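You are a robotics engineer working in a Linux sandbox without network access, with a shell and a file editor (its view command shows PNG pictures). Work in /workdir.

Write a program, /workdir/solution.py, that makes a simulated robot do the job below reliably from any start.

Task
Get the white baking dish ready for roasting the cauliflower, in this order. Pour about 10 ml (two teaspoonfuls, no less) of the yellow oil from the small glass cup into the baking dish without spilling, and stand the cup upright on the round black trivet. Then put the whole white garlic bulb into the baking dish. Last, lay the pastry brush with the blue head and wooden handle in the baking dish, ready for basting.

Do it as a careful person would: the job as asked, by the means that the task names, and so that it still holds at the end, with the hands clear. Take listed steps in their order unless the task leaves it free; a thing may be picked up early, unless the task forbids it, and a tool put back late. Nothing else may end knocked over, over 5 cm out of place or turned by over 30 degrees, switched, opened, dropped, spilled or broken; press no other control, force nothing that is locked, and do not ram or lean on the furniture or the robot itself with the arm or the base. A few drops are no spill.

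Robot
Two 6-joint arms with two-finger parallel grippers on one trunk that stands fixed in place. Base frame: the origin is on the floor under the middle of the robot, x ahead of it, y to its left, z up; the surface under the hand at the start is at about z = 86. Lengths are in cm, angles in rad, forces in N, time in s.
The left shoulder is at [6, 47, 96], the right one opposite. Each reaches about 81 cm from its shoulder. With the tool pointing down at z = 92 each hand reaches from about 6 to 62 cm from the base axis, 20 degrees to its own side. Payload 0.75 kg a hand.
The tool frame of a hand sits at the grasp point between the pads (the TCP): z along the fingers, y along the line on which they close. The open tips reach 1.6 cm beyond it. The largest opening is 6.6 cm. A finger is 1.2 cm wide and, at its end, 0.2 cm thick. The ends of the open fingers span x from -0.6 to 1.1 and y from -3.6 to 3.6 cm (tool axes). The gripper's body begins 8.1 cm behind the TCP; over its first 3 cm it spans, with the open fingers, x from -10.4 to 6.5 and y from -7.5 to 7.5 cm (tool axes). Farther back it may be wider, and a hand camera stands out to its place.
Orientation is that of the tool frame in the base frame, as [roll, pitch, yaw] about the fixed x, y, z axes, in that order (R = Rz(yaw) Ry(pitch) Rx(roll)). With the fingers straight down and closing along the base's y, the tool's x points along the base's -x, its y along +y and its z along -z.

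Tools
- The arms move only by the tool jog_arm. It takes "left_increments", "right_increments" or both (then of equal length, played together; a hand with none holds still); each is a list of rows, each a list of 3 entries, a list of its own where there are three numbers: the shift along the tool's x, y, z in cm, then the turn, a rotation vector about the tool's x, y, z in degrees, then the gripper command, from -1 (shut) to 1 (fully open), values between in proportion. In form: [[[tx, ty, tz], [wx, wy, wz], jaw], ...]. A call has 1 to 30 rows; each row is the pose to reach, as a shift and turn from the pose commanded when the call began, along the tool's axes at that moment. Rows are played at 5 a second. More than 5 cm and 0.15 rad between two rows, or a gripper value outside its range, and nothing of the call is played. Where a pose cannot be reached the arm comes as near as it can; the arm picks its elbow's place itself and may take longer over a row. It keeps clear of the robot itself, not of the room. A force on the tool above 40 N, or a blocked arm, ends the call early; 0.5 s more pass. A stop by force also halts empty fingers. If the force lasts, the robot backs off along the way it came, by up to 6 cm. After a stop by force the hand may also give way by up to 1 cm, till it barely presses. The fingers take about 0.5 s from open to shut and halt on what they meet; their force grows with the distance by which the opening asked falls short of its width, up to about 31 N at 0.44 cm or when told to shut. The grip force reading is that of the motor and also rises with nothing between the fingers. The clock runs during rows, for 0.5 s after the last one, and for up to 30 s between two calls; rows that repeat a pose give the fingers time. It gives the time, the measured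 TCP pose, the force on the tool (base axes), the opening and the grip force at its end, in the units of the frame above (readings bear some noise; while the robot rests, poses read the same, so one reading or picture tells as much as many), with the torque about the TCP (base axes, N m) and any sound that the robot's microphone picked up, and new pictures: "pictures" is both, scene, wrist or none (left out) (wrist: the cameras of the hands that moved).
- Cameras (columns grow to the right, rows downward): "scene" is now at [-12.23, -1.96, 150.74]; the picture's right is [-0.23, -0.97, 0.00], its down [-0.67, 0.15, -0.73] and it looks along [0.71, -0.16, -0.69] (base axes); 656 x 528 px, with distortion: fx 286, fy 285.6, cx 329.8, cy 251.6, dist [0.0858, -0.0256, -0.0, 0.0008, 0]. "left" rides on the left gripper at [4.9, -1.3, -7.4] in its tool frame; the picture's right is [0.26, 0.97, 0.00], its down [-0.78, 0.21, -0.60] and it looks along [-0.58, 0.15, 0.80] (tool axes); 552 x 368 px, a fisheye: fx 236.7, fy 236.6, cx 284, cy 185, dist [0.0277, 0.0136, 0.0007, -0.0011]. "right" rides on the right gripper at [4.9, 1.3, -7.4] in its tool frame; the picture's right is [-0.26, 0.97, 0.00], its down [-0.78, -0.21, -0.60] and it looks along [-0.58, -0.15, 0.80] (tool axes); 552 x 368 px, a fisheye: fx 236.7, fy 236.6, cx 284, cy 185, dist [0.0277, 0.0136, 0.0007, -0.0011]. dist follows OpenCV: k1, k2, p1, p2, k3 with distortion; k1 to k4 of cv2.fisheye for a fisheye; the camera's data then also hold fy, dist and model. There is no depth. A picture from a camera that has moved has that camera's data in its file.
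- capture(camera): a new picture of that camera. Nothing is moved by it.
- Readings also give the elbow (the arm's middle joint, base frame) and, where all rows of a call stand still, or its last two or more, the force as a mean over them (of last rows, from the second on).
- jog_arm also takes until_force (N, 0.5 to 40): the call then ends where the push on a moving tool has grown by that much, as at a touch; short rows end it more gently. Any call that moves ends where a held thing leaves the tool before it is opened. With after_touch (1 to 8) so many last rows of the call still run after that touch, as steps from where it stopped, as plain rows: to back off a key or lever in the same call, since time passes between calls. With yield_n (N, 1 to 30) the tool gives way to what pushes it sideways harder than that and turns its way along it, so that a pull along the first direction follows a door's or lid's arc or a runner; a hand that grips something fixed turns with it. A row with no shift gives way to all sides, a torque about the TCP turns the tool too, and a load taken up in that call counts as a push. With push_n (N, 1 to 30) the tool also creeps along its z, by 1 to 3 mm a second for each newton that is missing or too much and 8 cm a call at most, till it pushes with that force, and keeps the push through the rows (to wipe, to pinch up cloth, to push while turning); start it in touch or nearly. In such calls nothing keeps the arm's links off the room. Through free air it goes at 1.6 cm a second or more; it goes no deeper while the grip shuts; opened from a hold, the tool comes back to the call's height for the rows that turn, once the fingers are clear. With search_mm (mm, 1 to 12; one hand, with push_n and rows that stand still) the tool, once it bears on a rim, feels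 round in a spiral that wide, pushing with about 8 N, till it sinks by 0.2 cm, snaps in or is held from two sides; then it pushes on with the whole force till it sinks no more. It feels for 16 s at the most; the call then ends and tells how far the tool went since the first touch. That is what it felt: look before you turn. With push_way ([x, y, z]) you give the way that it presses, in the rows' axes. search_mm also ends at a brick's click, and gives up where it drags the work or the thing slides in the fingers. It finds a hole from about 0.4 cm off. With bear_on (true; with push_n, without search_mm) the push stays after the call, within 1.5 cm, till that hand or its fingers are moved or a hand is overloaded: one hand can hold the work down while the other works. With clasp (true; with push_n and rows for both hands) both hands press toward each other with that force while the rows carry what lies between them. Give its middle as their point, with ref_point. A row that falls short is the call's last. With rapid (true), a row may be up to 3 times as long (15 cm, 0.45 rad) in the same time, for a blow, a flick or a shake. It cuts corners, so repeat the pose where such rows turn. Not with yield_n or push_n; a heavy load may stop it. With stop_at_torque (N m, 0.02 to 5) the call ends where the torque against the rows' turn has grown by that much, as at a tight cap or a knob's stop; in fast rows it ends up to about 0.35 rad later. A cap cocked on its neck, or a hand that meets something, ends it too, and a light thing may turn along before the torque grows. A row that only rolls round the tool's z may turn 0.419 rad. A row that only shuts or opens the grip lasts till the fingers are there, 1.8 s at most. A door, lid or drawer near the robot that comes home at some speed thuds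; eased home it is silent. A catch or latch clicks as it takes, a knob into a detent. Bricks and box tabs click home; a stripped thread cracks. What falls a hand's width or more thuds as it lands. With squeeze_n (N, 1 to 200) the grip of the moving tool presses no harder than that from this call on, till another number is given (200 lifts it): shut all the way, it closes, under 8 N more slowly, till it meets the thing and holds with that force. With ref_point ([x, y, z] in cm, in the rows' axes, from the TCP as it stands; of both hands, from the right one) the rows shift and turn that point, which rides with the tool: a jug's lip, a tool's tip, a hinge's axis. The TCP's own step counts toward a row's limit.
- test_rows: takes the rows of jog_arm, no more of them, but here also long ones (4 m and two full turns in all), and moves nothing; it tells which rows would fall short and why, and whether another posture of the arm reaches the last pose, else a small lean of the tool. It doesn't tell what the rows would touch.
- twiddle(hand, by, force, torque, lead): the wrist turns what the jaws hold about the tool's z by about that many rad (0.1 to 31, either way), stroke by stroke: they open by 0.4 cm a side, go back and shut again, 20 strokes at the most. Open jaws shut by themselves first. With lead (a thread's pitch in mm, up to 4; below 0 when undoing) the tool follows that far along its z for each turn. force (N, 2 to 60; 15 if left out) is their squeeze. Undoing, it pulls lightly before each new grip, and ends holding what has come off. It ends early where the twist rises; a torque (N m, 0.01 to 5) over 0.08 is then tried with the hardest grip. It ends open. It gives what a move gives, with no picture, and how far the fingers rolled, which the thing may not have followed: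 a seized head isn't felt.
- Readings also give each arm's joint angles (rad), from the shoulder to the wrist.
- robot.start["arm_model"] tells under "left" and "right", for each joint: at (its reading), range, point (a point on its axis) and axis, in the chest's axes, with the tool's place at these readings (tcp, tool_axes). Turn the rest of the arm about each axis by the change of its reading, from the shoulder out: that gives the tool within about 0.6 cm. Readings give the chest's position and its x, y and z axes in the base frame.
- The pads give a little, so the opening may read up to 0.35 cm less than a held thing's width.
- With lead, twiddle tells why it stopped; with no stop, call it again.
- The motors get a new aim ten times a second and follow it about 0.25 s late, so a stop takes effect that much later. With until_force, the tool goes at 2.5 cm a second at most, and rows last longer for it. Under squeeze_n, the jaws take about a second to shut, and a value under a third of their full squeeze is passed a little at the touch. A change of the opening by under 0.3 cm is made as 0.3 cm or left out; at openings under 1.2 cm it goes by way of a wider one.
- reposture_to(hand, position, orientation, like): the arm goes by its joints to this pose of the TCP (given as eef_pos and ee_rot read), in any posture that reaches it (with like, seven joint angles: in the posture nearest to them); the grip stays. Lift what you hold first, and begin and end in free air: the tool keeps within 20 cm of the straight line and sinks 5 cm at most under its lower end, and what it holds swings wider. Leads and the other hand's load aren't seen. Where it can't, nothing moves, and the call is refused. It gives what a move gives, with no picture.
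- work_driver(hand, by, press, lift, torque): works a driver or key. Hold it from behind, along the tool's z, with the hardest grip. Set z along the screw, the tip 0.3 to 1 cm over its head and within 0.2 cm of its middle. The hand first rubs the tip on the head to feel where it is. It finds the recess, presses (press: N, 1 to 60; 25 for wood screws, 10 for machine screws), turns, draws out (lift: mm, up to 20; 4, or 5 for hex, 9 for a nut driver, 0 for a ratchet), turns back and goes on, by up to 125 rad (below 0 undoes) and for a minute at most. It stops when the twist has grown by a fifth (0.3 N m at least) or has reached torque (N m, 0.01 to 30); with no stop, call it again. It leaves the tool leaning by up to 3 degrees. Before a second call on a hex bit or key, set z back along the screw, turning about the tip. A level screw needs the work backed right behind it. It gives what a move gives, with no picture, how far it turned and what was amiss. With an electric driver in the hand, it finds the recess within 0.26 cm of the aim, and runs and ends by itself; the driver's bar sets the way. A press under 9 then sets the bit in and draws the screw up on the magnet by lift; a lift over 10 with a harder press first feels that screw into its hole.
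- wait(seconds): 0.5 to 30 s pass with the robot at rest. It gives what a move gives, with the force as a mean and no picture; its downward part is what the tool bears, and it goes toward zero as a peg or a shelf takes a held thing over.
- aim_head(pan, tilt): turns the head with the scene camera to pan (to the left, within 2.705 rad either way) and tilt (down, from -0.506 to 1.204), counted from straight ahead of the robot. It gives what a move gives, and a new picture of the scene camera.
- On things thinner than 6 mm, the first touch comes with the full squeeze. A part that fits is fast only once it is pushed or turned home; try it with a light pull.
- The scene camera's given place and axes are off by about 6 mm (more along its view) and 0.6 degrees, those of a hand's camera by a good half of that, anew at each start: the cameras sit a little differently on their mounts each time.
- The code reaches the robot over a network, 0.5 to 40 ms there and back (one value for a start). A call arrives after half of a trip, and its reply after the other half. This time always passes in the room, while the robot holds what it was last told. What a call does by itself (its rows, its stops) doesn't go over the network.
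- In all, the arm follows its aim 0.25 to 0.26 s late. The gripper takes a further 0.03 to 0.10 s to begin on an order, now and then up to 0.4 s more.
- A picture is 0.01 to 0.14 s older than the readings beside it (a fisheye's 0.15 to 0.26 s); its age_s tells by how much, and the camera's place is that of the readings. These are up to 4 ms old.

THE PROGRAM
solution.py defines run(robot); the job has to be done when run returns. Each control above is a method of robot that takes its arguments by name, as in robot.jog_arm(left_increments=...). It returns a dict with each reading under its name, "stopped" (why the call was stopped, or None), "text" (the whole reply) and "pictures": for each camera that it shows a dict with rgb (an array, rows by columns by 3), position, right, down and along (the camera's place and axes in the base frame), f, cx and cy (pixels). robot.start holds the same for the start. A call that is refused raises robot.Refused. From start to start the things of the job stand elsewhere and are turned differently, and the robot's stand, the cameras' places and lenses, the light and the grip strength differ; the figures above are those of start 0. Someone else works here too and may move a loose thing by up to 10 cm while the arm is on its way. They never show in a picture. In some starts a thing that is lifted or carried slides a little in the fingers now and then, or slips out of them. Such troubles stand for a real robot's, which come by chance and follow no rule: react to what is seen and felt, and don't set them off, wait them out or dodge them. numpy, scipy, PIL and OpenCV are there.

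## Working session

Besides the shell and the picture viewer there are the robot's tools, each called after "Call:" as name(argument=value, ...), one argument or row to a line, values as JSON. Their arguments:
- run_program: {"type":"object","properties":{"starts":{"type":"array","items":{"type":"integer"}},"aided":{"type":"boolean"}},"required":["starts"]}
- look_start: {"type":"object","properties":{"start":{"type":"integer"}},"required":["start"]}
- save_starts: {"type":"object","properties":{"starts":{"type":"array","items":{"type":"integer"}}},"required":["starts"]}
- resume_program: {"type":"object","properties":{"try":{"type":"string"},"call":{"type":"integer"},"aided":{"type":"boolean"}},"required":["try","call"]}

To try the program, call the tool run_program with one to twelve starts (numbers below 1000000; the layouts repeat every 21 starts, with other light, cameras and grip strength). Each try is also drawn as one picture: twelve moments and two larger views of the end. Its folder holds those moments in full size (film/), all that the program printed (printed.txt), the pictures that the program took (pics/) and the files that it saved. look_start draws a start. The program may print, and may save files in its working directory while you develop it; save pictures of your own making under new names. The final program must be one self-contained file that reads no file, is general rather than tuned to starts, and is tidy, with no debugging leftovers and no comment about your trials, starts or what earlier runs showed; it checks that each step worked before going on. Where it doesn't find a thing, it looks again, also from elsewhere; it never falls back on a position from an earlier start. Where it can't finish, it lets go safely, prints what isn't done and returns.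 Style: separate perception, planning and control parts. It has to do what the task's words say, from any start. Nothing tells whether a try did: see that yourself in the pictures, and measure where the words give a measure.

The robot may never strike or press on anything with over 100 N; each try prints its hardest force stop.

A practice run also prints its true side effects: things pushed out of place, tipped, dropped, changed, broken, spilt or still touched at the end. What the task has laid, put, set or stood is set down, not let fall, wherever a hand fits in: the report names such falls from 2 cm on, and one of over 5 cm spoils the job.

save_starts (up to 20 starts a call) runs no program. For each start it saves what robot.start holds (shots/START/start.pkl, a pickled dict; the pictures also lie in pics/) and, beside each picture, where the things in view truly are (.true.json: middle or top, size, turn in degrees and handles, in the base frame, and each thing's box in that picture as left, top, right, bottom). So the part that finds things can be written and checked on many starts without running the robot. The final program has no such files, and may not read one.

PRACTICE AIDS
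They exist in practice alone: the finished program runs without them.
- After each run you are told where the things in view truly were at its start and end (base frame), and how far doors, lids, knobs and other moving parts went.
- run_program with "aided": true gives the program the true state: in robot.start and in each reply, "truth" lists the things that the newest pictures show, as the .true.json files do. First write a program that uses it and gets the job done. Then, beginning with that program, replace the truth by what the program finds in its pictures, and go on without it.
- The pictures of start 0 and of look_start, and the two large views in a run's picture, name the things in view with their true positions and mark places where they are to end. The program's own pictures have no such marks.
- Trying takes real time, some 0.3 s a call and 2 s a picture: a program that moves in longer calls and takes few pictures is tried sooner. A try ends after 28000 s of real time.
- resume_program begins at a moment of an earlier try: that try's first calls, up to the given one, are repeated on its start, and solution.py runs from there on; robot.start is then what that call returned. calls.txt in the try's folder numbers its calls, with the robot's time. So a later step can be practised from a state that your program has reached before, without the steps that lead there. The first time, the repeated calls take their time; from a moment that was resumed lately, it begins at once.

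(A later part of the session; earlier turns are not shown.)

```bash
cd /workdir/dev && ls -la . src && wc -l src/*.py && cat src/a_geometry.py src/b_camera.py
```

```text
.:
total 10244
drwxr-xr-x 3 agent agent    4096 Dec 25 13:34 .
drwxr-xr-x 7 agent agent    4096 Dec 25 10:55 ..
-rw-r--r-- 1 agent agent     224 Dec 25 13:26 area.npy
-rw-r--r-- 1 agent agent    4861 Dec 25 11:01 ba.py
-rw-r--r-- 1 agent agent    4077 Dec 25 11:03 ba2.txt
-rw-r--r-- 1 agent agent    4077 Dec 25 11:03 ba6.txt
-rw-r--r-- 1 agent agent   15753 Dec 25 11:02 ba_005_start0.pkl
-rw-r--r-- 1 agent agent   15753 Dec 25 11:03 ba_005_start2.pkl
-rw-r--r-- 1 agent agent   15753 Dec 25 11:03 ba_005_start6.pkl
-rw-r--r-- 1 agent agent    1884 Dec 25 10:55 base.py
-rw-r--r-- 1 agent agent    2518 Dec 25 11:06 base2.py
-rw-r--r-- 1 agent agent     868 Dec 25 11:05 cal0.py
-rw-r--r-- 1 agent agent    2523 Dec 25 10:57 cam.py
-rw-r--r-- 1 agent agent     864 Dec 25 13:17 cupv.py
-rw-r--r-- 1 agent agent     512 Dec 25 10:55 e1.py
-rw-r--r-- 1 agent agent    1109 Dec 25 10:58 e2.py
-rw-r--r-- 1 agent agent     638 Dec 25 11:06 e3.py
-rw-r--r-- 1 agent agent     971 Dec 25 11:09 e4.py
-rw-r--r-- 1 agent agent     520 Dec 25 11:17 e5.py
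-rw-r--r-- 1 agent agent     916 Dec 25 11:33 e6.py
-rw-r--r-- 1 agent agent     320 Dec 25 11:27 e6h.py
-rw-r--r-- 1 agent agent    1055 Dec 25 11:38 e7.py
-rw-r--r-- 1 agent agent    1606 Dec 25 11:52 fake.py
-rw-r--r-- 1 agent agent    1561 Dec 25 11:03 fitm.py
-rw-r--r-- 1 agent agent    3965 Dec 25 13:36 harness.py
-rw-r--r-- 1 agent agent    3464 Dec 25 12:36 held.py
-rw-r--r-- 1 agent agent     989 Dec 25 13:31 held2.py
-rw-r--r-- 1 agent agent    1382 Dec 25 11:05 kin.py
-rw-r--r-- 1 agent agent     291 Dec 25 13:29 lay.py
-rw-r--r-- 1 agent agent    1117 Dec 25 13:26 lev.py
-rw-r--r-- 1 agent agent    2256 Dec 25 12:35 lib.py
-rw-r--r-- 1 agent agent    1088 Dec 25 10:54 list.py
-rw-r--r-- 1 agent agent 4223645 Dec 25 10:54 m0.png
-rw-r--r-- 1 agent agent 3924259 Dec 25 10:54 m1.png
-rw-r--r-- 1 agent agent     266 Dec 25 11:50 mk.py
-rw-r--r-- 1 agent agent     711 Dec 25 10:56 mont.py
-rw-r--r-- 1 agent agent    1830 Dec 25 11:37 pud.py
-rw-r--r-- 1 agent agent    1703 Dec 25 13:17 pud2.py
-rw-r--r-- 1 agent agent    1923 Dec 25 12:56 res.py
drwxr-xr-x 2 agent agent    4096 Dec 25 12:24 src
-rw-r--r-- 1 agent agent     591 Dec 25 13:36 t.py
-rw-r--r-- 1 agent agent    2664 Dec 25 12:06 t2.py
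-rw-r--r-- 1 agent agent    1917 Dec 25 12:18 tf.py
-rw-r--r-- 1 agent agent     991 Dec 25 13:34 tp.py
-rw-r--r-- 1 agent agent 1397676 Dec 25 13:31 v.png
-rw-r--r-- 1 agent agent  699245 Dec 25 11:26 v2.png
-rw-r--r-- 1 agent agent       0 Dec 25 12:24 x_none.py
-rw-r--r-- 1 agent agent     984 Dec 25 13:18 x_p1.py
-rw-r--r-- 1 agent agent     692 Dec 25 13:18 x_plan.py
-rw-r--r-- 1 agent agent    6390 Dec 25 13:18 x_state.py
-rw-r--r-- 1 agent agent    3326 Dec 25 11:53 x_survey.py

src:
total 84
drwxr-xr-x 2 agent agent  4096 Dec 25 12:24 .
drwxr-xr-x 3 agent agent  4096 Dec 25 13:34 ..
-rw-r--r-- 1 agent agent  6690 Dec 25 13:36 a_geometry.py
-rw-r--r-- 1 agent agent 11921 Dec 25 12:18 b_camera.py
-rw-r--r-- 1 agent agent 14811 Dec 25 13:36 c_finders.py
-rw-r--r-- 1 agent agent 13468 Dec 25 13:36 d_planning.py
-rw-r--r-- 1 agent agent  8142 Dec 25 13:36 e_control.py
-rw-r--r-- 1 agent agent 13998 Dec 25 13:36 f_job.py
  182 src/a_geometry.py
  245 src/b_camera.py
  272 src/c_finders.py
  279 src/d_planning.py
  187 src/e_control.py
  315 src/f_job.py
 1480 total
"""Pour oil into the baking dish, stand the cup on the trivet, add the garlic and the brush.

Parts, from top to bottom: geometry, perception, planning, control, the job.
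Lengths are in cm, in the robot's base frame. Angles are in degrees, joint angles in rad.
"""
import math
from dataclasses import dataclass
from functools import cached_property
from itertools import product

import cv2
import numpy as np
from scipy.optimize import least_squares
from scipy.spatial.transform import Rotation

TABLE_Z = 86.0
TABLE_X, TABLE_Y = (20.0, 92.0), (-75.0, 60.0)  # the part of the table that is searched

CUP_HEIGHT = 4.4
CUP_RADIUS = 4.0
CUP_RIM_RADIUS = 3.87
CUP_RIM_HEIGHT = 4.3
CUP_WALL_SLANT = 10.0
CUP_PROFILE = np.array([[0.0, 2.0], [0.5, 2.55], [1.0, 2.95], [2.0, 3.45], [3.0, 3.75], [4.4, 4.0]])  # height, radius
DISH_HALF_SIZE = np.array([13.1, 11.0])
DISH_HALF_SPAN = 15.5  # with its handles
DISH_CORNER_RADIUS = 3.8
DISH_HEIGHT = 5.5
DISH_RIM_Z = TABLE_Z + DISH_HEIGHT
DISH_FLOOR_Z = TABLE_Z + 0.6
OIL_FILM = 0.175  # depth of a puddle of oil on the dish's floor
TRIVET_RADIUS = 9.0
TRIVET_TOP_Z = TABLE_Z + 1.8
GARLIC_RADIUS = 2.8
GARLIC_WAIST = 2.0  # height of its widest part
BRUSH_LENGTH = 20.6
BRUSH_HEAD_LENGTH = 6.0
BRUSH_THICKNESS = 1.1
FINGER_CORNERS = np.array([[0.8, 3.42, 1.6], [0.8, -3.42, 1.6]])  # of the open fingertips, in the tool frame


class Setback(Exception):
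    """Something went wrong that another attempt may put right."""


# ======================================================================================
# Geometry
# ======================================================================================

UP = np.array([0.0, 0.0, 1.0])
FINGERS_DOWN = np.diag([-1.0, 1.0, -1.0])
JOINTS = [0, 1, 3, 4, 5, 6]


def rotation(vector):
    return Rotation.from_rotvec(vector).as_matrix()


def rotation_vector(matrix):
    return Rotation.from_matrix(matrix).as_rotvec()


def turn(axis, degrees):
    axis = np.eye(3)["xyz".index(axis)] if isinstance(axis, str) else axis
    return rotation(axis * math.radians(degrees))


def heading(degrees):
    return np.array([math.cos(math.radians(degrees)), math.sin(math.radians(degrees)), 0.0])


def bearing(vector):
    return math.degrees(math.atan2(vector[1], vector[0]))


def wrapped(degrees, period=360.0):
    return (degrees + period / 2) % period - period / 2


def at_height(xy, z):
    xy = np.asarray(xy, float)[..., :2]
    return np.concatenate([xy, np.full(xy.shape[:-1] + (1,), float(z))], -1)


def apart(a, b):
    """Horizontal distance."""
    return float(np.hypot(a[0] - b[0], a[1] - b[1]))


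def circle(radius, count):
    angles = np.linspace(0, 2 * np.pi, count, endpoint=False)
    return radius * np.stack([np.cos(angles), np.sin(angles), 0 * angles], -1)


def cup_surface(margin=0.0):
    """Points on the cup's outside, in its frame: the origin is in the middle of the rim, and z points up."""
    return np.concatenate([circle(radius + margin, 24) + (height - CUP_RIM_HEIGHT) * UP for height, radius in CUP_PROFILE])


def orthonormal(matrix):
    u, _, vt = np.linalg.svd(np.asarray(matrix, float))
    return u @ vt


@dataclass
class Pose:
    position: np.ndarray
    axes: np.ndarray

    def __matmul__(self, other):
        return Pose(self.position + self.axes @ other.position, self.axes @ other.axes)

    def inverse(self):
        return Pose(-self.axes.T @ self.position, self.axes.T)

    def place(self, points):
        return np.asarray(points, float) @ self.axes.T + self.position

    def shifted(self, shift):
        return Pose(self.position + shift, self.axes)

    def nudged(self, change):
        """Shifted by change[:3] and turned by change[3:] (rad), along its own axes."""
        return self @ Pose(np.asarray(change[:3]), rotation(change[3:]))

    def toward(self, other, share):
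        swing = rotation_vector(other.axes @ self.axes.T)
        return Pose(self.position + share * (other.position - self.position), rotation(share * swing) @ self.axes)

    def gap(self, other):
        """Distance (cm) and angle (rad) to another pose."""
        return (np.linalg.norm(other.position - self.position),
                np.linalg.norm(rotation_vector(other.axes @ self.axes.T)))


class Kinematics:
    """The six joints of one arm, from the model that the robot reports."""

    def __init__(self, start, hand):
        model, chest = start["arm_model"][hand], np.array(start["chest position"])
        self.rest = np.array(model["at"])[JOINTS]
        self.limits = np.array(model["range"])[JOINTS]
        self.points = np.array(model["point"])[JOINTS] + chest
        axes = np.array(model["axis"])[JOINTS]
        self.axes = axes / np.linalg.norm(axes, axis=1, keepdims=True)
        self.tool = Pose(np.array(model["tcp"]) + chest, orthonormal(np.array(model["tool_axes"]).T))
        self.shoulder = self.points[1]

    def chain(self, joints):
        """The tool's pose, and a point and the axis of each joint."""
        frame, points, axes = Pose(np.zeros(3), np.eye(3)), [], []
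        for point, axis, swing in zip(self.points, self.axes, rotation(self.axes * (joints - self.rest)[:, None])):
            points.append(frame.place(point))
            axes.append(frame.axes @ axis)
            frame = frame @ Pose(point - swing @ point, swing)
        return frame @ self.tool, np.array(points), np.array(axes)

    def forward(self, joints):
        return self.chain(joints)[0]

    def inverse(self, pose, seed):
        """The joint angles near the seed that reach the pose, or None."""
        joints = np.array(seed, float)
        for _ in range(50):
            tool, points, axes = self.chain(joints)
            error = np.r_[pose.position - tool.position, 20 * rotation_vector(pose.axes @ tool.axes.T)]
            if np.abs(error).max() < 0.005:
                inside = (joints > self.limits[:, 0] + 0.06) & (joints < self.limits[:, 1] - 0.06)
                return joints if inside.all() else None
            jacobian = np.r_[np.cross(axes, tool.position - points).T, 20 * axes.T]
            step = np.linalg.solve(jacobian.T @ jacobian + 0.05 * np.eye(6), jacobian.T @ error)
            joints += step * min(1.0, 0.3 / np.abs(step).max())
        return None

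    def posture(self, pose):
        """The joint angles for a pose with the elbow up and the wrist bent down, or None."""
        wrist = pose.position - 20 * pose.axes[:, 2]
        seed = np.array([math.radians(bearing(wrist - self.shoulder)) * self.axes[0, 2], 0.2, 1.5, 0.0, 1.0, 0.0])
        tool, _, axes = self.chain(seed)
        seed[5] = rotation_vector(pose.axes @ tool.axes.T) @ axes[5]
        return self.inverse(pose, seed)


# ======================================================================================
# Perception: cameras and their calibration
# ======================================================================================

BLACK = 58.0


class Camera:
    """One picture with its lens and its place."""

    def __init__(self, picture):
        self.rgb = np.asarray(picture["rgb"])[..., :3].astype(np.float32)
        self.reported = Pose(np.array(picture["position"], float),
                             orthonormal(np.array([picture["right"], picture["down"], picture["along"]]).T))
        self.pose = self.reported
        self.focal = np.array([picture["f"], picture.get("fy", picture["f"])])
        self.centre = np.array([picture["cx"], picture["cy"]])
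        self.dist = np.array(picture.get("dist", np.zeros(5)), float)
        self.fisheye = picture.get("model") == "fisheye"

    def project(self, points):
        """Pixels of base-frame points."""
        return self.pixels(self.pose.inverse().place(points))

    def pixels(self, points):
        """Pixels of points in the camera's own frame; those that the lens cannot see land outside the picture."""
        x, y, z = np.moveaxis(points, -1, 0)
        k, radius = self.dist, np.hypot(x, y) + 1e-9
        angle = np.arctan2(radius, z)
        if self.fisheye:
            a2 = angle ** 2
            scale = angle * (1 + a2 * (k[0] + a2 * (k[1] + a2 * (k[2] + a2 * k[3])))) / radius
            u, v = x * scale, y * scale
        else:
            a, b = x / np.maximum(z, 1e-3), y / np.maximum(z, 1e-3)
            r2 = a * a + b * b
            gain = 1 + r2 * (k[0] + r2 * (k[1] + r2 * k[4]))
            u = a * gain + 2 * k[2] * a * b + k[3] * (r2 + 2 * a * a)
            v = b * gain + k[2] * (r2 + 2 * b * b) + 2 * k[3] * a * b
        return np.where((angle < 1.08)[..., None], np.stack([u, v], -1) * self.focal + self.centre, -99.0)

    def sample(self, image, points, outside=0.0):
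        """The values of an image of this camera where it sees the points (an array of rows by columns by 3)."""
        pixels = self.project(points).astype(np.float32)
        return cv2.remap(image, pixels[..., 0], pixels[..., 1], cv2.INTER_LINEAR,
                         borderMode=cv2.BORDER_CONSTANT, borderValue=(outside,) * 4)

    @cached_property
    def tones(self):
        """Log colours, counted from those of the table's wood."""
        shades = np.log(self.rgb + 8)
        table = self.sample(shades, Grid(TABLE_X, TABLE_Y, 1.0).points(TABLE_Z)).reshape(-1, 3)
        table = table[np.argsort(table.sum(1))]
        table = table[min(np.searchsorted(table.mean(1), math.log(BLACK + 8)), len(table) - 10):]
        return shades - table[int(0.35 * len(table)):int(0.6 * len(table))].mean(0)

    @cached_property
    def black(self):
        """The pixels on and beside black things, such as the robot itself."""
        return eroded(blurred(self.rgb.max(2), 1.0) > BLACK, 5) == 0

    @cached_property
    def bright(self):
        return self.tones.mean(2)

    @cached_property
    def warm(self):
        """Above zero for orange and yellow, below for blue."""
        return self.tones[..., 0] - self.tones[..., 2]

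    @cached_property
    def green(self):
        """About zero for all shades of the wood, above for olive and green."""
        return self.tones @ np.float32([-0.62, 1.0, -0.38])


class Grid:
    """A top view of a part of the table: rows run toward the robot, columns to its right."""

    def __init__(self, x_range, y_range, cell):
        self.corner, self.cell = np.array([x_range[1], y_range[1]], float), cell
        rows, columns = np.meshgrid(np.arange(round((x_range[1] - x_range[0]) / cell) + 1),
                                    np.arange(round((y_range[1] - y_range[0]) / cell) + 1), indexing="ij")
        self.xy = self.to_table(np.stack([rows, columns], -1))

    @classmethod
    def around(cls, centre, half, cell):
        return cls((centre[0] - half, centre[0] + half), (centre[1] - half, centre[1] + half), cell)

    def to_table(self, cells):
        return self.corner - np.asarray(cells, float) * self.cell

    def points(self, z):
        return at_height(self.xy, z)


def softened(error, scale):
    """An error whose square grows only slowly beyond the scale."""
    return np.sign(error) * scale * np.sqrt(np.log1p((error / scale) ** 2))


def blurred(image, sigma):
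    return cv2.GaussianBlur(image, (0, 0), sigma)


def eroded(mask, size):
    return cv2.erode(mask.astype(np.uint8), np.ones((size, size), np.uint8))


def largest_blob(mask):
    count, labels, stats, _ = cv2.connectedComponentsWithStats(mask.astype(np.uint8))
    return labels == 1 + stats[1:, cv2.CC_STAT_AREA].argmax() if count > 1 else labels > 0


def grain_map(camera, grid):
    """The wood grain seen from above, and where the camera sees it well."""
    grey = blurred(camera.rgb.mean(2), 1.5)
    points = grid.points(TABLE_Z)
    seen = camera.sample(grey, points)
    sight = points - camera.pose.position
    distance = np.linalg.norm(sight, axis=-1)
    steepness = -sight[..., 2] / distance
    sharp = (distance / camera.focal[0] / np.sqrt(steepness) < (0.26 if camera.fisheye else 0.5)) & (steepness > 0.33)
    wood = np.percentile(seen[sharp & (seen > 0)], 60)
    bare = eroded((grey > 0.55 * wood) & (grey < 1.7 * wood), 7).astype(np.float32)
    valid = ((camera.sample(bare, points) > 0.99) & sharp).astype(np.float32)
    shade = camera.sample(np.log(camera.rgb + 8).mean(2), points) * valid
    fine, coarse = (blurred(shade, sigma) / (blurred(valid, sigma) + 1e-4) for sigma in (1, 5))
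    return np.clip((fine - coarse) * valid, -0.08, 0.08), valid


def match_grain(first, second, reach, half=14, spacing=18):
    """Cells of two grain maps that show the same spot, as rows of four numbers."""
    usable = eroded(first[1], 2 * half + 1) & eroded(second[1], half)
    edge, found = half + reach, []
    for i, j in edge + spacing * np.argwhere(usable[edge:-edge:spacing, edge:-edge:spacing]):
        score = cv2.matchTemplate(second[0][i - edge:i + edge + 1, j - edge:j + edge + 1],
                                  first[0][i - half:i + half + 1, j - half:j + half + 1], cv2.TM_CCORR_NORMED)
        _, best, _, (x, y) = cv2.minMaxLoc(score)
        if best > 0.5 and 0 < x < 2 * reach and 0 < y < 2 * reach:
            fine = [0.5 * (a - b) / min(a + b - 2 * best, -1e-6)
                    for a, b in (score[[y - 1, y + 1], x], score[y, [x - 1, x + 1]])]
            found.append([i, j, i + y - reach + fine[0], j + x - reach + fine[1]])
    found = np.array(found)
    if len(found) < 12:
        return None
    warp, agreeing = cv2.findHomography(found[:, :2], found[:, 2:], cv2.RANSAC, 1.5)
    return found[agreeing[:, 0] > 0] if warp is not None and agreeing.sum() >= 10 else None


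def finger_corners(cameras, tool):
    """Pixels of the open fingers' two corners, from pictures of one hand camera; tool belongs to the first."""
    greys = [camera.rgb.mean(2) for camera in cameras]
    shade = np.median([grey / np.percentile(grey, 70) for grey in greys], 0).astype(np.float32)
    pixels = []
    for corner in FINGER_CORNERS:
        guess, beyond = cameras[0].project(tool.place([corner, corner + [0.3, -0.1 * np.sign(corner[1]), 0.3]]))
        patch = cv2.resize(cv2.getRectSubPix(shade, (50, 50), guess.tolist()), None, fx=4, fy=4,
                           interpolation=cv2.INTER_CUBIC)
        black = np.percentile(patch, 3)
        finger = largest_blob(patch < black + 0.5 * min(np.percentile(patch, 75) - black, 0.6))
        cells = np.argwhere(finger)[:, ::-1]
        outward = cells @ (beyond - guess) / np.linalg.norm(beyond - guess)
        pixels.append(guess + (cells[outward > outward.max() - 2].mean(0) - 99.5) / 4)
    return np.array(pixels)


class Calibration:
    """How far the joint readings and the cameras' mounts are off.

    The table's grain has to lie at the same place in every picture, and each hand camera has to see
    its fingertips where they are; that fixes all the numbers.
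    """

    SPANS = {"right": slice(0, 12), "left": slice(12, 24), "scene": slice(24, 30)}
    ARM_SPREAD = [0.03, 0.015, 0.015, 0.06, 0.04, 0.06] + [0.35] * 3 + [0.006] * 3
    SPREAD = np.array(2 * ARM_SPREAD + [0.6] * 3 + [0.01] * 3)

    def __init__(self, kinematics):
        self.kinematics = kinematics
        self.values = np.zeros(30)

    def joint_offsets(self, hand):
        return self.values[self.SPANS[hand]][:6]

    def true_pose(self, name, camera, joints, values=None):
        own = (self.values if values is None else values)[self.SPANS[name]]
        if name == "scene":
            return camera.reported.nudged(own)
        arm = self.kinematics[name]
        mount = arm.forward(joints).inverse() @ camera.reported
        return (arm.forward(joints + own[:6]) @ mount).nudged(own[6:])

    def fit(self, views):
        """Fit to views, each (camera name, camera, joint readings). Gives the matches per camera name."""
        grid, corners = Grid((20, 100), (-80, 65), 0.15), {}
        self._place(views)
        for hand in self.kinematics:
            first = next(index for index, view in enumerate(views) if view[0] == hand)
            tool = self.kinematics[hand].forward(views[first][2] + self.joint_offsets(hand))
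            corners[first] = finger_corners([camera for name, camera, _ in views if name == hand], tool)
        for reach, tolerance in ((30, 4.0), (12, 2.0), (5, 1.5)):
            owners, rays = self._matches(views, grid, reach)
            fit = least_squares(self._misfit, self.values, x_scale=self.SPREAD, max_nfev=25,
                                args=(views, owners, rays, corners, tolerance))
            self.values = fit.x
            self._place(views)
        good = np.abs(fit.fun[:2 * len(owners)]).reshape(-1, 2).max(1) < 1.0
        names = np.array([name for name, _, _ in views])[owners[good]]
        return {name: int((names == name).sum()) for name in self.SPANS}

    def _place(self, views):
        for name, camera, joints in views:
            camera.pose = self.true_pose(name, camera, joints)

    @staticmethod
    def _matches(views, grid, reach):
        maps = [grain_map(camera, grid) for _, camera, _ in views]
        owners, rays = [np.zeros((0, 2), int)], [np.zeros((0, 2, 3))]
        for i in range(len(views)):
            for j in range(i):
                cells = match_grain(maps[i], maps[j], reach)
                if cells is not None:
                    spots = at_height(grid.to_table(cells.reshape(-1, 2, 2)), TABLE_Z)
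                    owners.append(np.tile([i, j], (len(cells), 1)))
                    rays.append(np.stack([views[view][1].pose.inverse().place(spots[:, side])
                                          for side, view in enumerate((i, j))], 1))
        return np.concatenate(owners), np.concatenate(rays)

    def _misfit(self, values, views, owners, rays, corners, tolerance):
        poses = [self.true_pose(*view, values) for view in views]
        origins = np.array([pose.position for pose in poses])[owners]
        ways = np.einsum("nsij,nsj->nsi", np.array([pose.axes for pose in poses])[owners], rays)
        stretch = (TABLE_Z - origins[..., 2]) / ways[..., 2]
        spots = origins[..., :2] + ways[..., :2] * stretch[..., None]
        error = (spots[:, 0] - spots[:, 1]) / (0.08 * np.sqrt(np.abs(stretch.prod(1))))[:, None]
        misfits = [softened(error, tolerance).ravel()]
        for index, pixels in corners.items():
            hand, camera, joints = views[index]
            tool = self.kinematics[hand].forward(joints + values[self.SPANS[hand]][:6])
            seen = camera.pixels(poses[index].inverse().place(tool.place(FINGER_CORNERS)))
            misfits.append(8 * softened(seen - pixels, 4.0).ravel())
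        return np.concatenate(misfits + [3 * values / self.SPREAD])
```

```bash
cd /workdir/dev && cat src/c_finders.py
```

```text
# ======================================================================================
# Perception: the things of the job
# ======================================================================================

def lying_at(xy, yaw, z=TABLE_Z):
    return Pose(at_height(xy, z), turn("z", yaw))


def climb(score, start, steps, rounds=5, width=2):
    """The numbers near the start with the best score, searched on ever finer lattices, and that score."""
    best, steps = np.array(start, float), np.array(steps, float)
    lattice = np.array(list(product(range(-width, width + 1), repeat=len(best))))
    for _ in range(rounds):
        candidates = best + lattice * steps
        scores = score(candidates)
        best, steps = candidates[scores.argmax()], steps * (0.5 if width > 1 else 0.7)
    return best, float(scores.max())


def laid_out(points, placings):
    """Points of a thing's own frame for each of many placings (x, y, yaw) on the table."""
    axes = rotation(np.radians(placings[:, 2:3]) * UP)
    return np.einsum("nij,pj->npi", axes, points) + at_height(placings[:, None], 0.0)


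def contrast(camera, image, inner, outer, full):
    """For each row of point pairs: how clearly the image is higher at the inner ones, from -1 to 1."""
    step = camera.sample(image, inner, np.nan) - camera.sample(image, outer, np.nan)
    return np.tanh(np.nan_to_num(step) / full).mean(1)


def ring_kernel(inner, outer, cell):
    span = np.arange(-math.ceil(outer / cell), math.ceil(outer / cell) + 1) * cell
    radius = np.hypot(span[:, None], span[None])
    kernel = ((radius >= inner) & (radius <= outer)).astype(np.float32)
    return kernel / kernel.sum()


def ring_mean(image, inner, outer, cell):
    return cv2.filter2D(image.astype(np.float32), -1, ring_kernel(inner, outer, cell), borderType=cv2.BORDER_CONSTANT)


def peaks(score, grid, floor, spacing):
    """Places on the table where the score is highest nearby and above the floor, the best first."""
    size = 2 * round(spacing / grid.cell) + 1
    cells = np.argwhere((score >= cv2.dilate(score, np.ones((size, size), np.uint8))) & (score > floor))
    return grid.to_table(cells[np.argsort(-score[tuple(cells.T)])])


def search_grid(near, reach, cell):
    return Grid(TABLE_X, TABLE_Y, cell) if near is None else Grid.around(near, reach, cell)


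def rounded_outline(half_size, radius, z):
    """Points round a rectangle with round corners, and the outward direction at each."""
    far = circle(20.0, 72)[:, :2]
    for _ in range(8):
        core = np.clip(far, radius - half_size, half_size - radius)
        outward = (far - core) / np.linalg.norm(far - core, axis=1, keepdims=True)
        edge = core + radius * outward
        far = far * ((np.linalg.norm(edge, axis=1) + 0.05) / np.linalg.norm(far, axis=1))[:, None]
    return at_height(edge, z), at_height(outward, 0.0)


def dish_score(camera):
    """A function that tells how well placings of the dish fit the picture, judged that deep beside its outline."""
    handles = np.array([[DISH_HALF_SPAN * end, side, DISH_RIM_Z - 0.3] for end in (1, -1) for side in range(-4, 5)])
    parts = (rounded_outline(DISH_HALF_SIZE, DISH_CORNER_RADIUS, DISH_RIM_Z),
             rounded_outline(DISH_HALF_SIZE - 1.3, DISH_CORNER_RADIUS - 0.7, TABLE_Z + 0.7),
             (handles, np.sign(handles) * [1, 0, 0]))
    points, outward = (np.concatenate(part) for part in zip(*parts))
    whiteness = np.clip(camera.bright, 0.15, 0.55)
    wood = (np.abs(camera.bright) < 0.25).astype(np.float32)

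    def score(placings, depth=0.6):
        inner, outer = (laid_out(points + way * depth * outward, placings) for way in (-1, 1))
        return contrast(camera, whiteness, inner, outer, 0.4) - camera.sample(wood, inner).mean(1)

    return score


def best_dish_placing(score, middle, reach):
    fits, shifts = [], list(product(np.arange(-reach, reach + 0.1, 1.5), repeat=2))
    for yaws in (range(0, 60, 10), range(60, 120, 10), range(120, 180, 10)):
        placings = np.array([[*(middle[:2] + shift), yaw] for shift in shifts for yaw in yaws])
        fits.append(climb(score, placings[score(placings, 1.5).argmax()], [0.7, 0.7, 4]))
    return max(fits, key=lambda fit: fit[1])


def find_dish(camera):
    """The pose of the dish's foot (x along its length) in a picture from far off, or None."""
    grid = search_grid(None, 0, 0.5)
    fullness = ring_mean(camera.sample(camera.bright, grid.points(DISH_RIM_Z - 1)) > 0.4, 0, 12, grid.cell)
    if fullness.max() < 0.4:
        return None
    placing, quality = best_dish_placing(dish_score(camera), peaks(fullness, grid, 0.39, 10)[0], 7.5)
    return lying_at(placing, placing[2]) if quality > 0.1 else None


def dish_has_moved(camera, dish):
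    """Whether what shows of the dish beside the arm fits another place clearly better than the known one."""
    score = dish_score(camera)
    here = climb(score, [*dish.position[:2], bearing(dish.axes[:, 0])], [0.25, 0.25, 1.2], rounds=3)[1]
    return best_dish_placing(score, dish.position, 10.5)[1] > here + 0.06


def find_trivet(camera):
    """The middle of the trivet's top, known by its ring and its bars, or None."""
    grid = search_grid(None, 0, 0.25)
    down, across = np.gradient(blurred(camera.sample(camera.bright, grid.points(TRIVET_TOP_Z), np.nan), 0.8))
    slope = np.nan_to_num(across + 1j * down)
    grain = (slope ** 2 / (np.abs(slope) ** 2 + 0.03 ** 2)).astype(np.complex64)
    kernel = ring_kernel(TRIVET_RADIUS - 1.3, TRIVET_RADIUS + 0.1, grid.cell)
    span = np.arange(len(kernel)) - len(kernel) // 2
    twice = 2 * np.arctan2(span[:, None], span[None])
    ring = sum(cv2.filter2D(part.copy(), -1, kernel * wave(twice), borderType=cv2.BORDER_CONSTANT)
               for part, wave in ((grain.real, np.cos), (grain.imag, np.sin)))
    bars = np.hypot(*(ring_mean(part, 0, TRIVET_RADIUS - 1.5, grid.cell) for part in (grain.real, grain.imag)))
    found = peaks(np.sqrt(np.maximum(ring, 0) * bars), grid, 0.43, 8)
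    return at_height(found[0], TRIVET_TOP_Z) if len(found) else None


def oil_map(camera, grid):
    """How much each place looks like the oil in a glass: olive, and no brighter than the wood."""
    points = grid.points(TABLE_Z + 1.5)
    bright, warm, green = (camera.sample(image, points) for image in (camera.bright, camera.warm, camera.green))
    green, warm = (ring_mean(image, 0, 2.2, grid.cell) - ring_mean(image, 5, 7, grid.cell) for image in (green, warm))
    plain = ring_mean(np.abs(bright - ring_mean(bright, 5, 7, grid.cell)) < 0.3, 0, 2.2, grid.cell)
    return np.tanh(green / 0.04) * plain * np.clip(0.6 + warm / 0.15, 0.3, 1.0)


def guess_cup_places(camera):
    """Places where the oil cup may stand, from a picture taken far off, the likeliest first."""
    grid = search_grid(None, 0, 0.4)
    return list(at_height(peaks(oil_map(camera, grid), grid, 0.2, 4), TABLE_Z))


def rim_image(camera):
    """High along thin greenish lines, such as the bead of the cup's rim."""
    green = np.log(camera.rgb + 20) @ np.float32([-0.62, 1.0, -0.38])
    ridge = np.tanh((blurred(green, 1.8) - blurred(green, 6)) / 0.015)
    return ridge * (blurred(camera.rgb.mean(2), 1.5) > 45)


def find_cup(camera, near, floor_z=TABLE_Z):
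    """The middle of the standing cup's rim in a close picture, or None."""
    grid, ridge = search_grid(near, 18, 0.12), rim_image(camera)
    rim_z, rim = floor_z + CUP_RIM_HEIGHT, circle(CUP_RIM_RADIUS, 72)
    score = ring_mean(camera.sample(ridge, grid.points(rim_z)), CUP_RIM_RADIUS - 0.15, CUP_RIM_RADIUS + 0.15, grid.cell)
    for place in peaks(score, grid, 0.2, 3)[:3]:
        middle, quality = climb(lambda c: camera.sample(ridge, c[:, None] + rim).mean(1),
                                at_height(place, rim_z), [0.2, 0.2, 0.1], rounds=4, width=4)
        contents = camera.sample(camera.bright, (middle - 2.8 * UP + circle(1.5, 24))[None])
        if quality > 0.35 and np.median(contents) < 0.45:
            return middle
    return None


def cup_outline(eye):
    """Points on the cup's edges as the eye sees them (all in the cup's frame), the way across the edge at each,
    and which of them lie on the near side of the rim, where a light band borders on a dark one."""
    ways = circle(1.0, 48)
    across = np.cross(ways * CUP_RADIUS - eye, np.cross(UP, ways))
    across *= np.sign((across * ways).sum(1, keepdims=True)) / np.linalg.norm(across, axis=1, keepdims=True)
    heights = np.linspace(0.3, 3.6, 14)
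    radii, above, below = (np.interp(heights + step, *CUP_PROFILE.T) for step in (0, 0.25, -0.25))
    slopes, levels = 2 * (above - below), heights - CUP_RIM_HEIGHT
    spread = np.arccos(np.clip((radii + slopes * (eye[2] - levels)) / np.hypot(*eye[:2]), -1, 1))
    points, normals = [ways * CUP_RADIUS, ways * (2 * CUP_RIM_RADIUS - CUP_RADIUS)], [across, across]
    for angles in (math.atan2(eye[1], eye[0]) + side * spread for side in (1, -1)):
        points.append(np.c_[radii * np.cos(angles), radii * np.sin(angles), levels])
        normals.append(np.c_[np.cos(angles), np.sin(angles), -slopes] / np.hypot(1, slopes)[:, None])
    return np.concatenate(points), np.concatenate(normals), np.flatnonzero(ways @ eye > 0.55 * np.hypot(*eye[:2]))


def find_held_cup(camera, expected):
    """The pose of the held cup's rim, which may have swung about its pinched wall or slid; None if not seen."""
    shade = blurred(np.log(camera.rgb[..., :2].mean(2) + 15), 0.8)
    pinch, usual = np.array([0, CUP_RIM_RADIUS, -1.0]), np.array([6, 9, 0.6, 0.25, 0.5])
    points, across, near = cup_outline(expected.inverse().place(camera.pose.position))

    def swings(changes):
        return rotation(np.radians(changes[:, :3] * [1, 1, 0]))

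    def score(changes, depth):
        inner, outer = (np.einsum("nij,pj->npi", swings(changes), points + way * depth * across - pinch)
                        + pinch + changes[:, None, 2:] for way in (-1, 1))
        steps = camera.sample(shade, expected.place(inner)) - camera.sample(shade, expected.place(outer))
        fit = (np.tanh(np.abs(steps) / 0.2).mean(1) + np.tanh(steps[:, near] / 0.7).mean(1)) / 2
        return fit - 0.004 * ((changes / usual) ** 2).sum(1)

    chance, changes, spread = np.random.default_rng(0), np.zeros((1, 5)), usual
    for depth in (0.16, 0.14, 0.12, 0.1, 0.08, 0.07, 0.07):
        tries = changes[chance.integers(len(changes), size=1200)] + spread * chance.normal(size=(1200, 5))
        changes = np.r_[changes, tries]
        scores = score(changes, depth)
        changes, spread = changes[np.argsort(-scores)[:25]], spread * 0.55
    swing = swings(changes)[0]
    return expected @ Pose(pinch + changes[0, 2:] - swing @ pinch, swing) if scores.max() > 0.52 else None


def measure_puddle(camera, spot, cup):
    """The volume (ml) of the round puddle near the spot; None if the cup and the hands hide too much of the place."""
    hidden = camera.black.astype(np.uint8)
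    cv2.fillConvexPoly(hidden, cv2.convexHull(camera.project(cup.place(cup_surface(0.5))).astype(np.int32)), 1)
    yellow = np.where(hidden, np.nan, 1 - camera.rgb[..., 2] / (camera.rgb[..., :2].mean(2) + 1)).astype(np.float32)
    ring, surface = circle(1.0, 72), DISH_FLOOR_Z + OIL_FILM / 2
    around = camera.sample(yellow, (at_height(spot, surface) + 5 * ring)[None], np.nan)
    if np.isfinite(around).mean() < 0.3:
        return None
    yellow = np.clip(yellow - np.clip(np.nanpercentile(around, 20), -0.1, 0.1), 0.04, 0.3)

    def score(circles):
        middles, radii = at_height(circles[:, None], surface), circles[:, 2, None, None]
        return contrast(camera, yellow, middles + ring * (radii - 0.12), middles + ring * (radii + 0.12), 0.2)

    circles = np.array([[*(spot[:2] + shift), radius] for shift in product(np.arange(-2, 2.1, 0.25), repeat=2)
                        for radius in np.arange(1.0, 7.0, 0.15)])
    (_, _, radius), quality = climb(score, circles[score(circles).argmax()], [0.12, 0.12, 0.08])
    return math.pi * radius ** 2 * OIL_FILM if quality > 0.14 else 0.0


def guess_garlic_places(camera, near=None):
    """Places of small white round things, the one with the most garlic-like tint first."""
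    grid = search_grid(near, 16, 0.25)
    white = np.clip(camera.sample(camera.bright, grid.points(TABLE_Z + GARLIC_WAIST + 0.3)), 0.1, 0.7)
    score = ring_mean(white, 0, GARLIC_RADIUS - 0.3, grid.cell) - ring_mean(white, 3.4, 4.4, grid.cell)
    places = at_height(peaks(blurred(score, 1), grid, 0.25, 3), TABLE_Z)
    tint = camera.warm - 3 * camera.green
    disc = np.concatenate([circle(radius, 16) for radius in (0.7, 1.4)]) + (GARLIC_WAIST + 0.3) * UP
    return sorted(places, key=lambda place: -np.median(camera.sample(tint, (place + disc)[None])))


def find_garlic(camera, near):
    """Where the garlic stands, from a close picture taken from above, or None."""
    edge = circle(1.0, 54)

    def score(places):
        waists = at_height(places, TABLE_Z + GARLIC_WAIST)[:, None]
        return contrast(camera, camera.bright, waists + edge * (GARLIC_RADIUS - 0.35),
                        waists + edge * (GARLIC_RADIUS + 0.05), 0.5)

    for guess in guess_garlic_places(camera, near)[:3]:
        place, quality = climb(score, guess[:2], [0.2, 0.2], rounds=3, width=5)
        if quality > 0.35:
            return at_height(place, TABLE_Z)
    return None


def find_brush(camera, near=None, floor_z=TABLE_Z):
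    """The pose of the brush's middle on its floor (x toward the blue head), or None."""
    grid, z = search_grid(near, 24, 0.3), floor_z + 0.7 * BRUSH_THICKNESS
    half, neck = BRUSH_LENGTH / 2, BRUSH_LENGTH / 2 - BRUSH_HEAD_LENGTH
    warm = blurred(camera.warm, 0.8)
    handle, head = np.linspace(0.8 - half, neck - 0.3, 24), np.linspace(neck + 0.3, half - 0.6, 10)
    pairs = [([x, 0.45 * side, z], [x, 1.45 * side, z]) for x in handle for side in (1, -1)]
    pairs += [([x, 2.3 * side, z], [x, 1.3 * side, z]) for x in head for side in (1, -1)]
    pairs += [([neck - 0.4, y, z], [neck + 0.4, y, z]) for y in np.linspace(-0.7, 0.7, 10)]
    warmer, colder = np.array(pairs).transpose(1, 0, 2)

    def score(placings):
        return contrast(camera, warm, laid_out(warmer, placings), laid_out(colder, placings), 0.4)

    fits = []
    for blue in peaks(ring_mean(camera.sample(warm, grid.points(z)) < -0.3, 0, 3, grid.cell), grid, 0.15, 4)[:4]:
        placings = np.array([[*(blue - back * heading(yaw)[:2] + side * heading(yaw + 90)[:2]), yaw]
                             for yaw in range(0, 360, 4) for back in (5.5, 6.5, 7.5) for side in (-0.5, 0, 0.5)])
        fits.append(climb(score, placings[score(placings).argmax()], [0.4, 0.4, 2]))
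    placing, quality = max(fits, key=lambda fit: fit[1], default=(None, 0))
    return lying_at(placing, placing[2], floor_z) if quality > 0.3 else None
```

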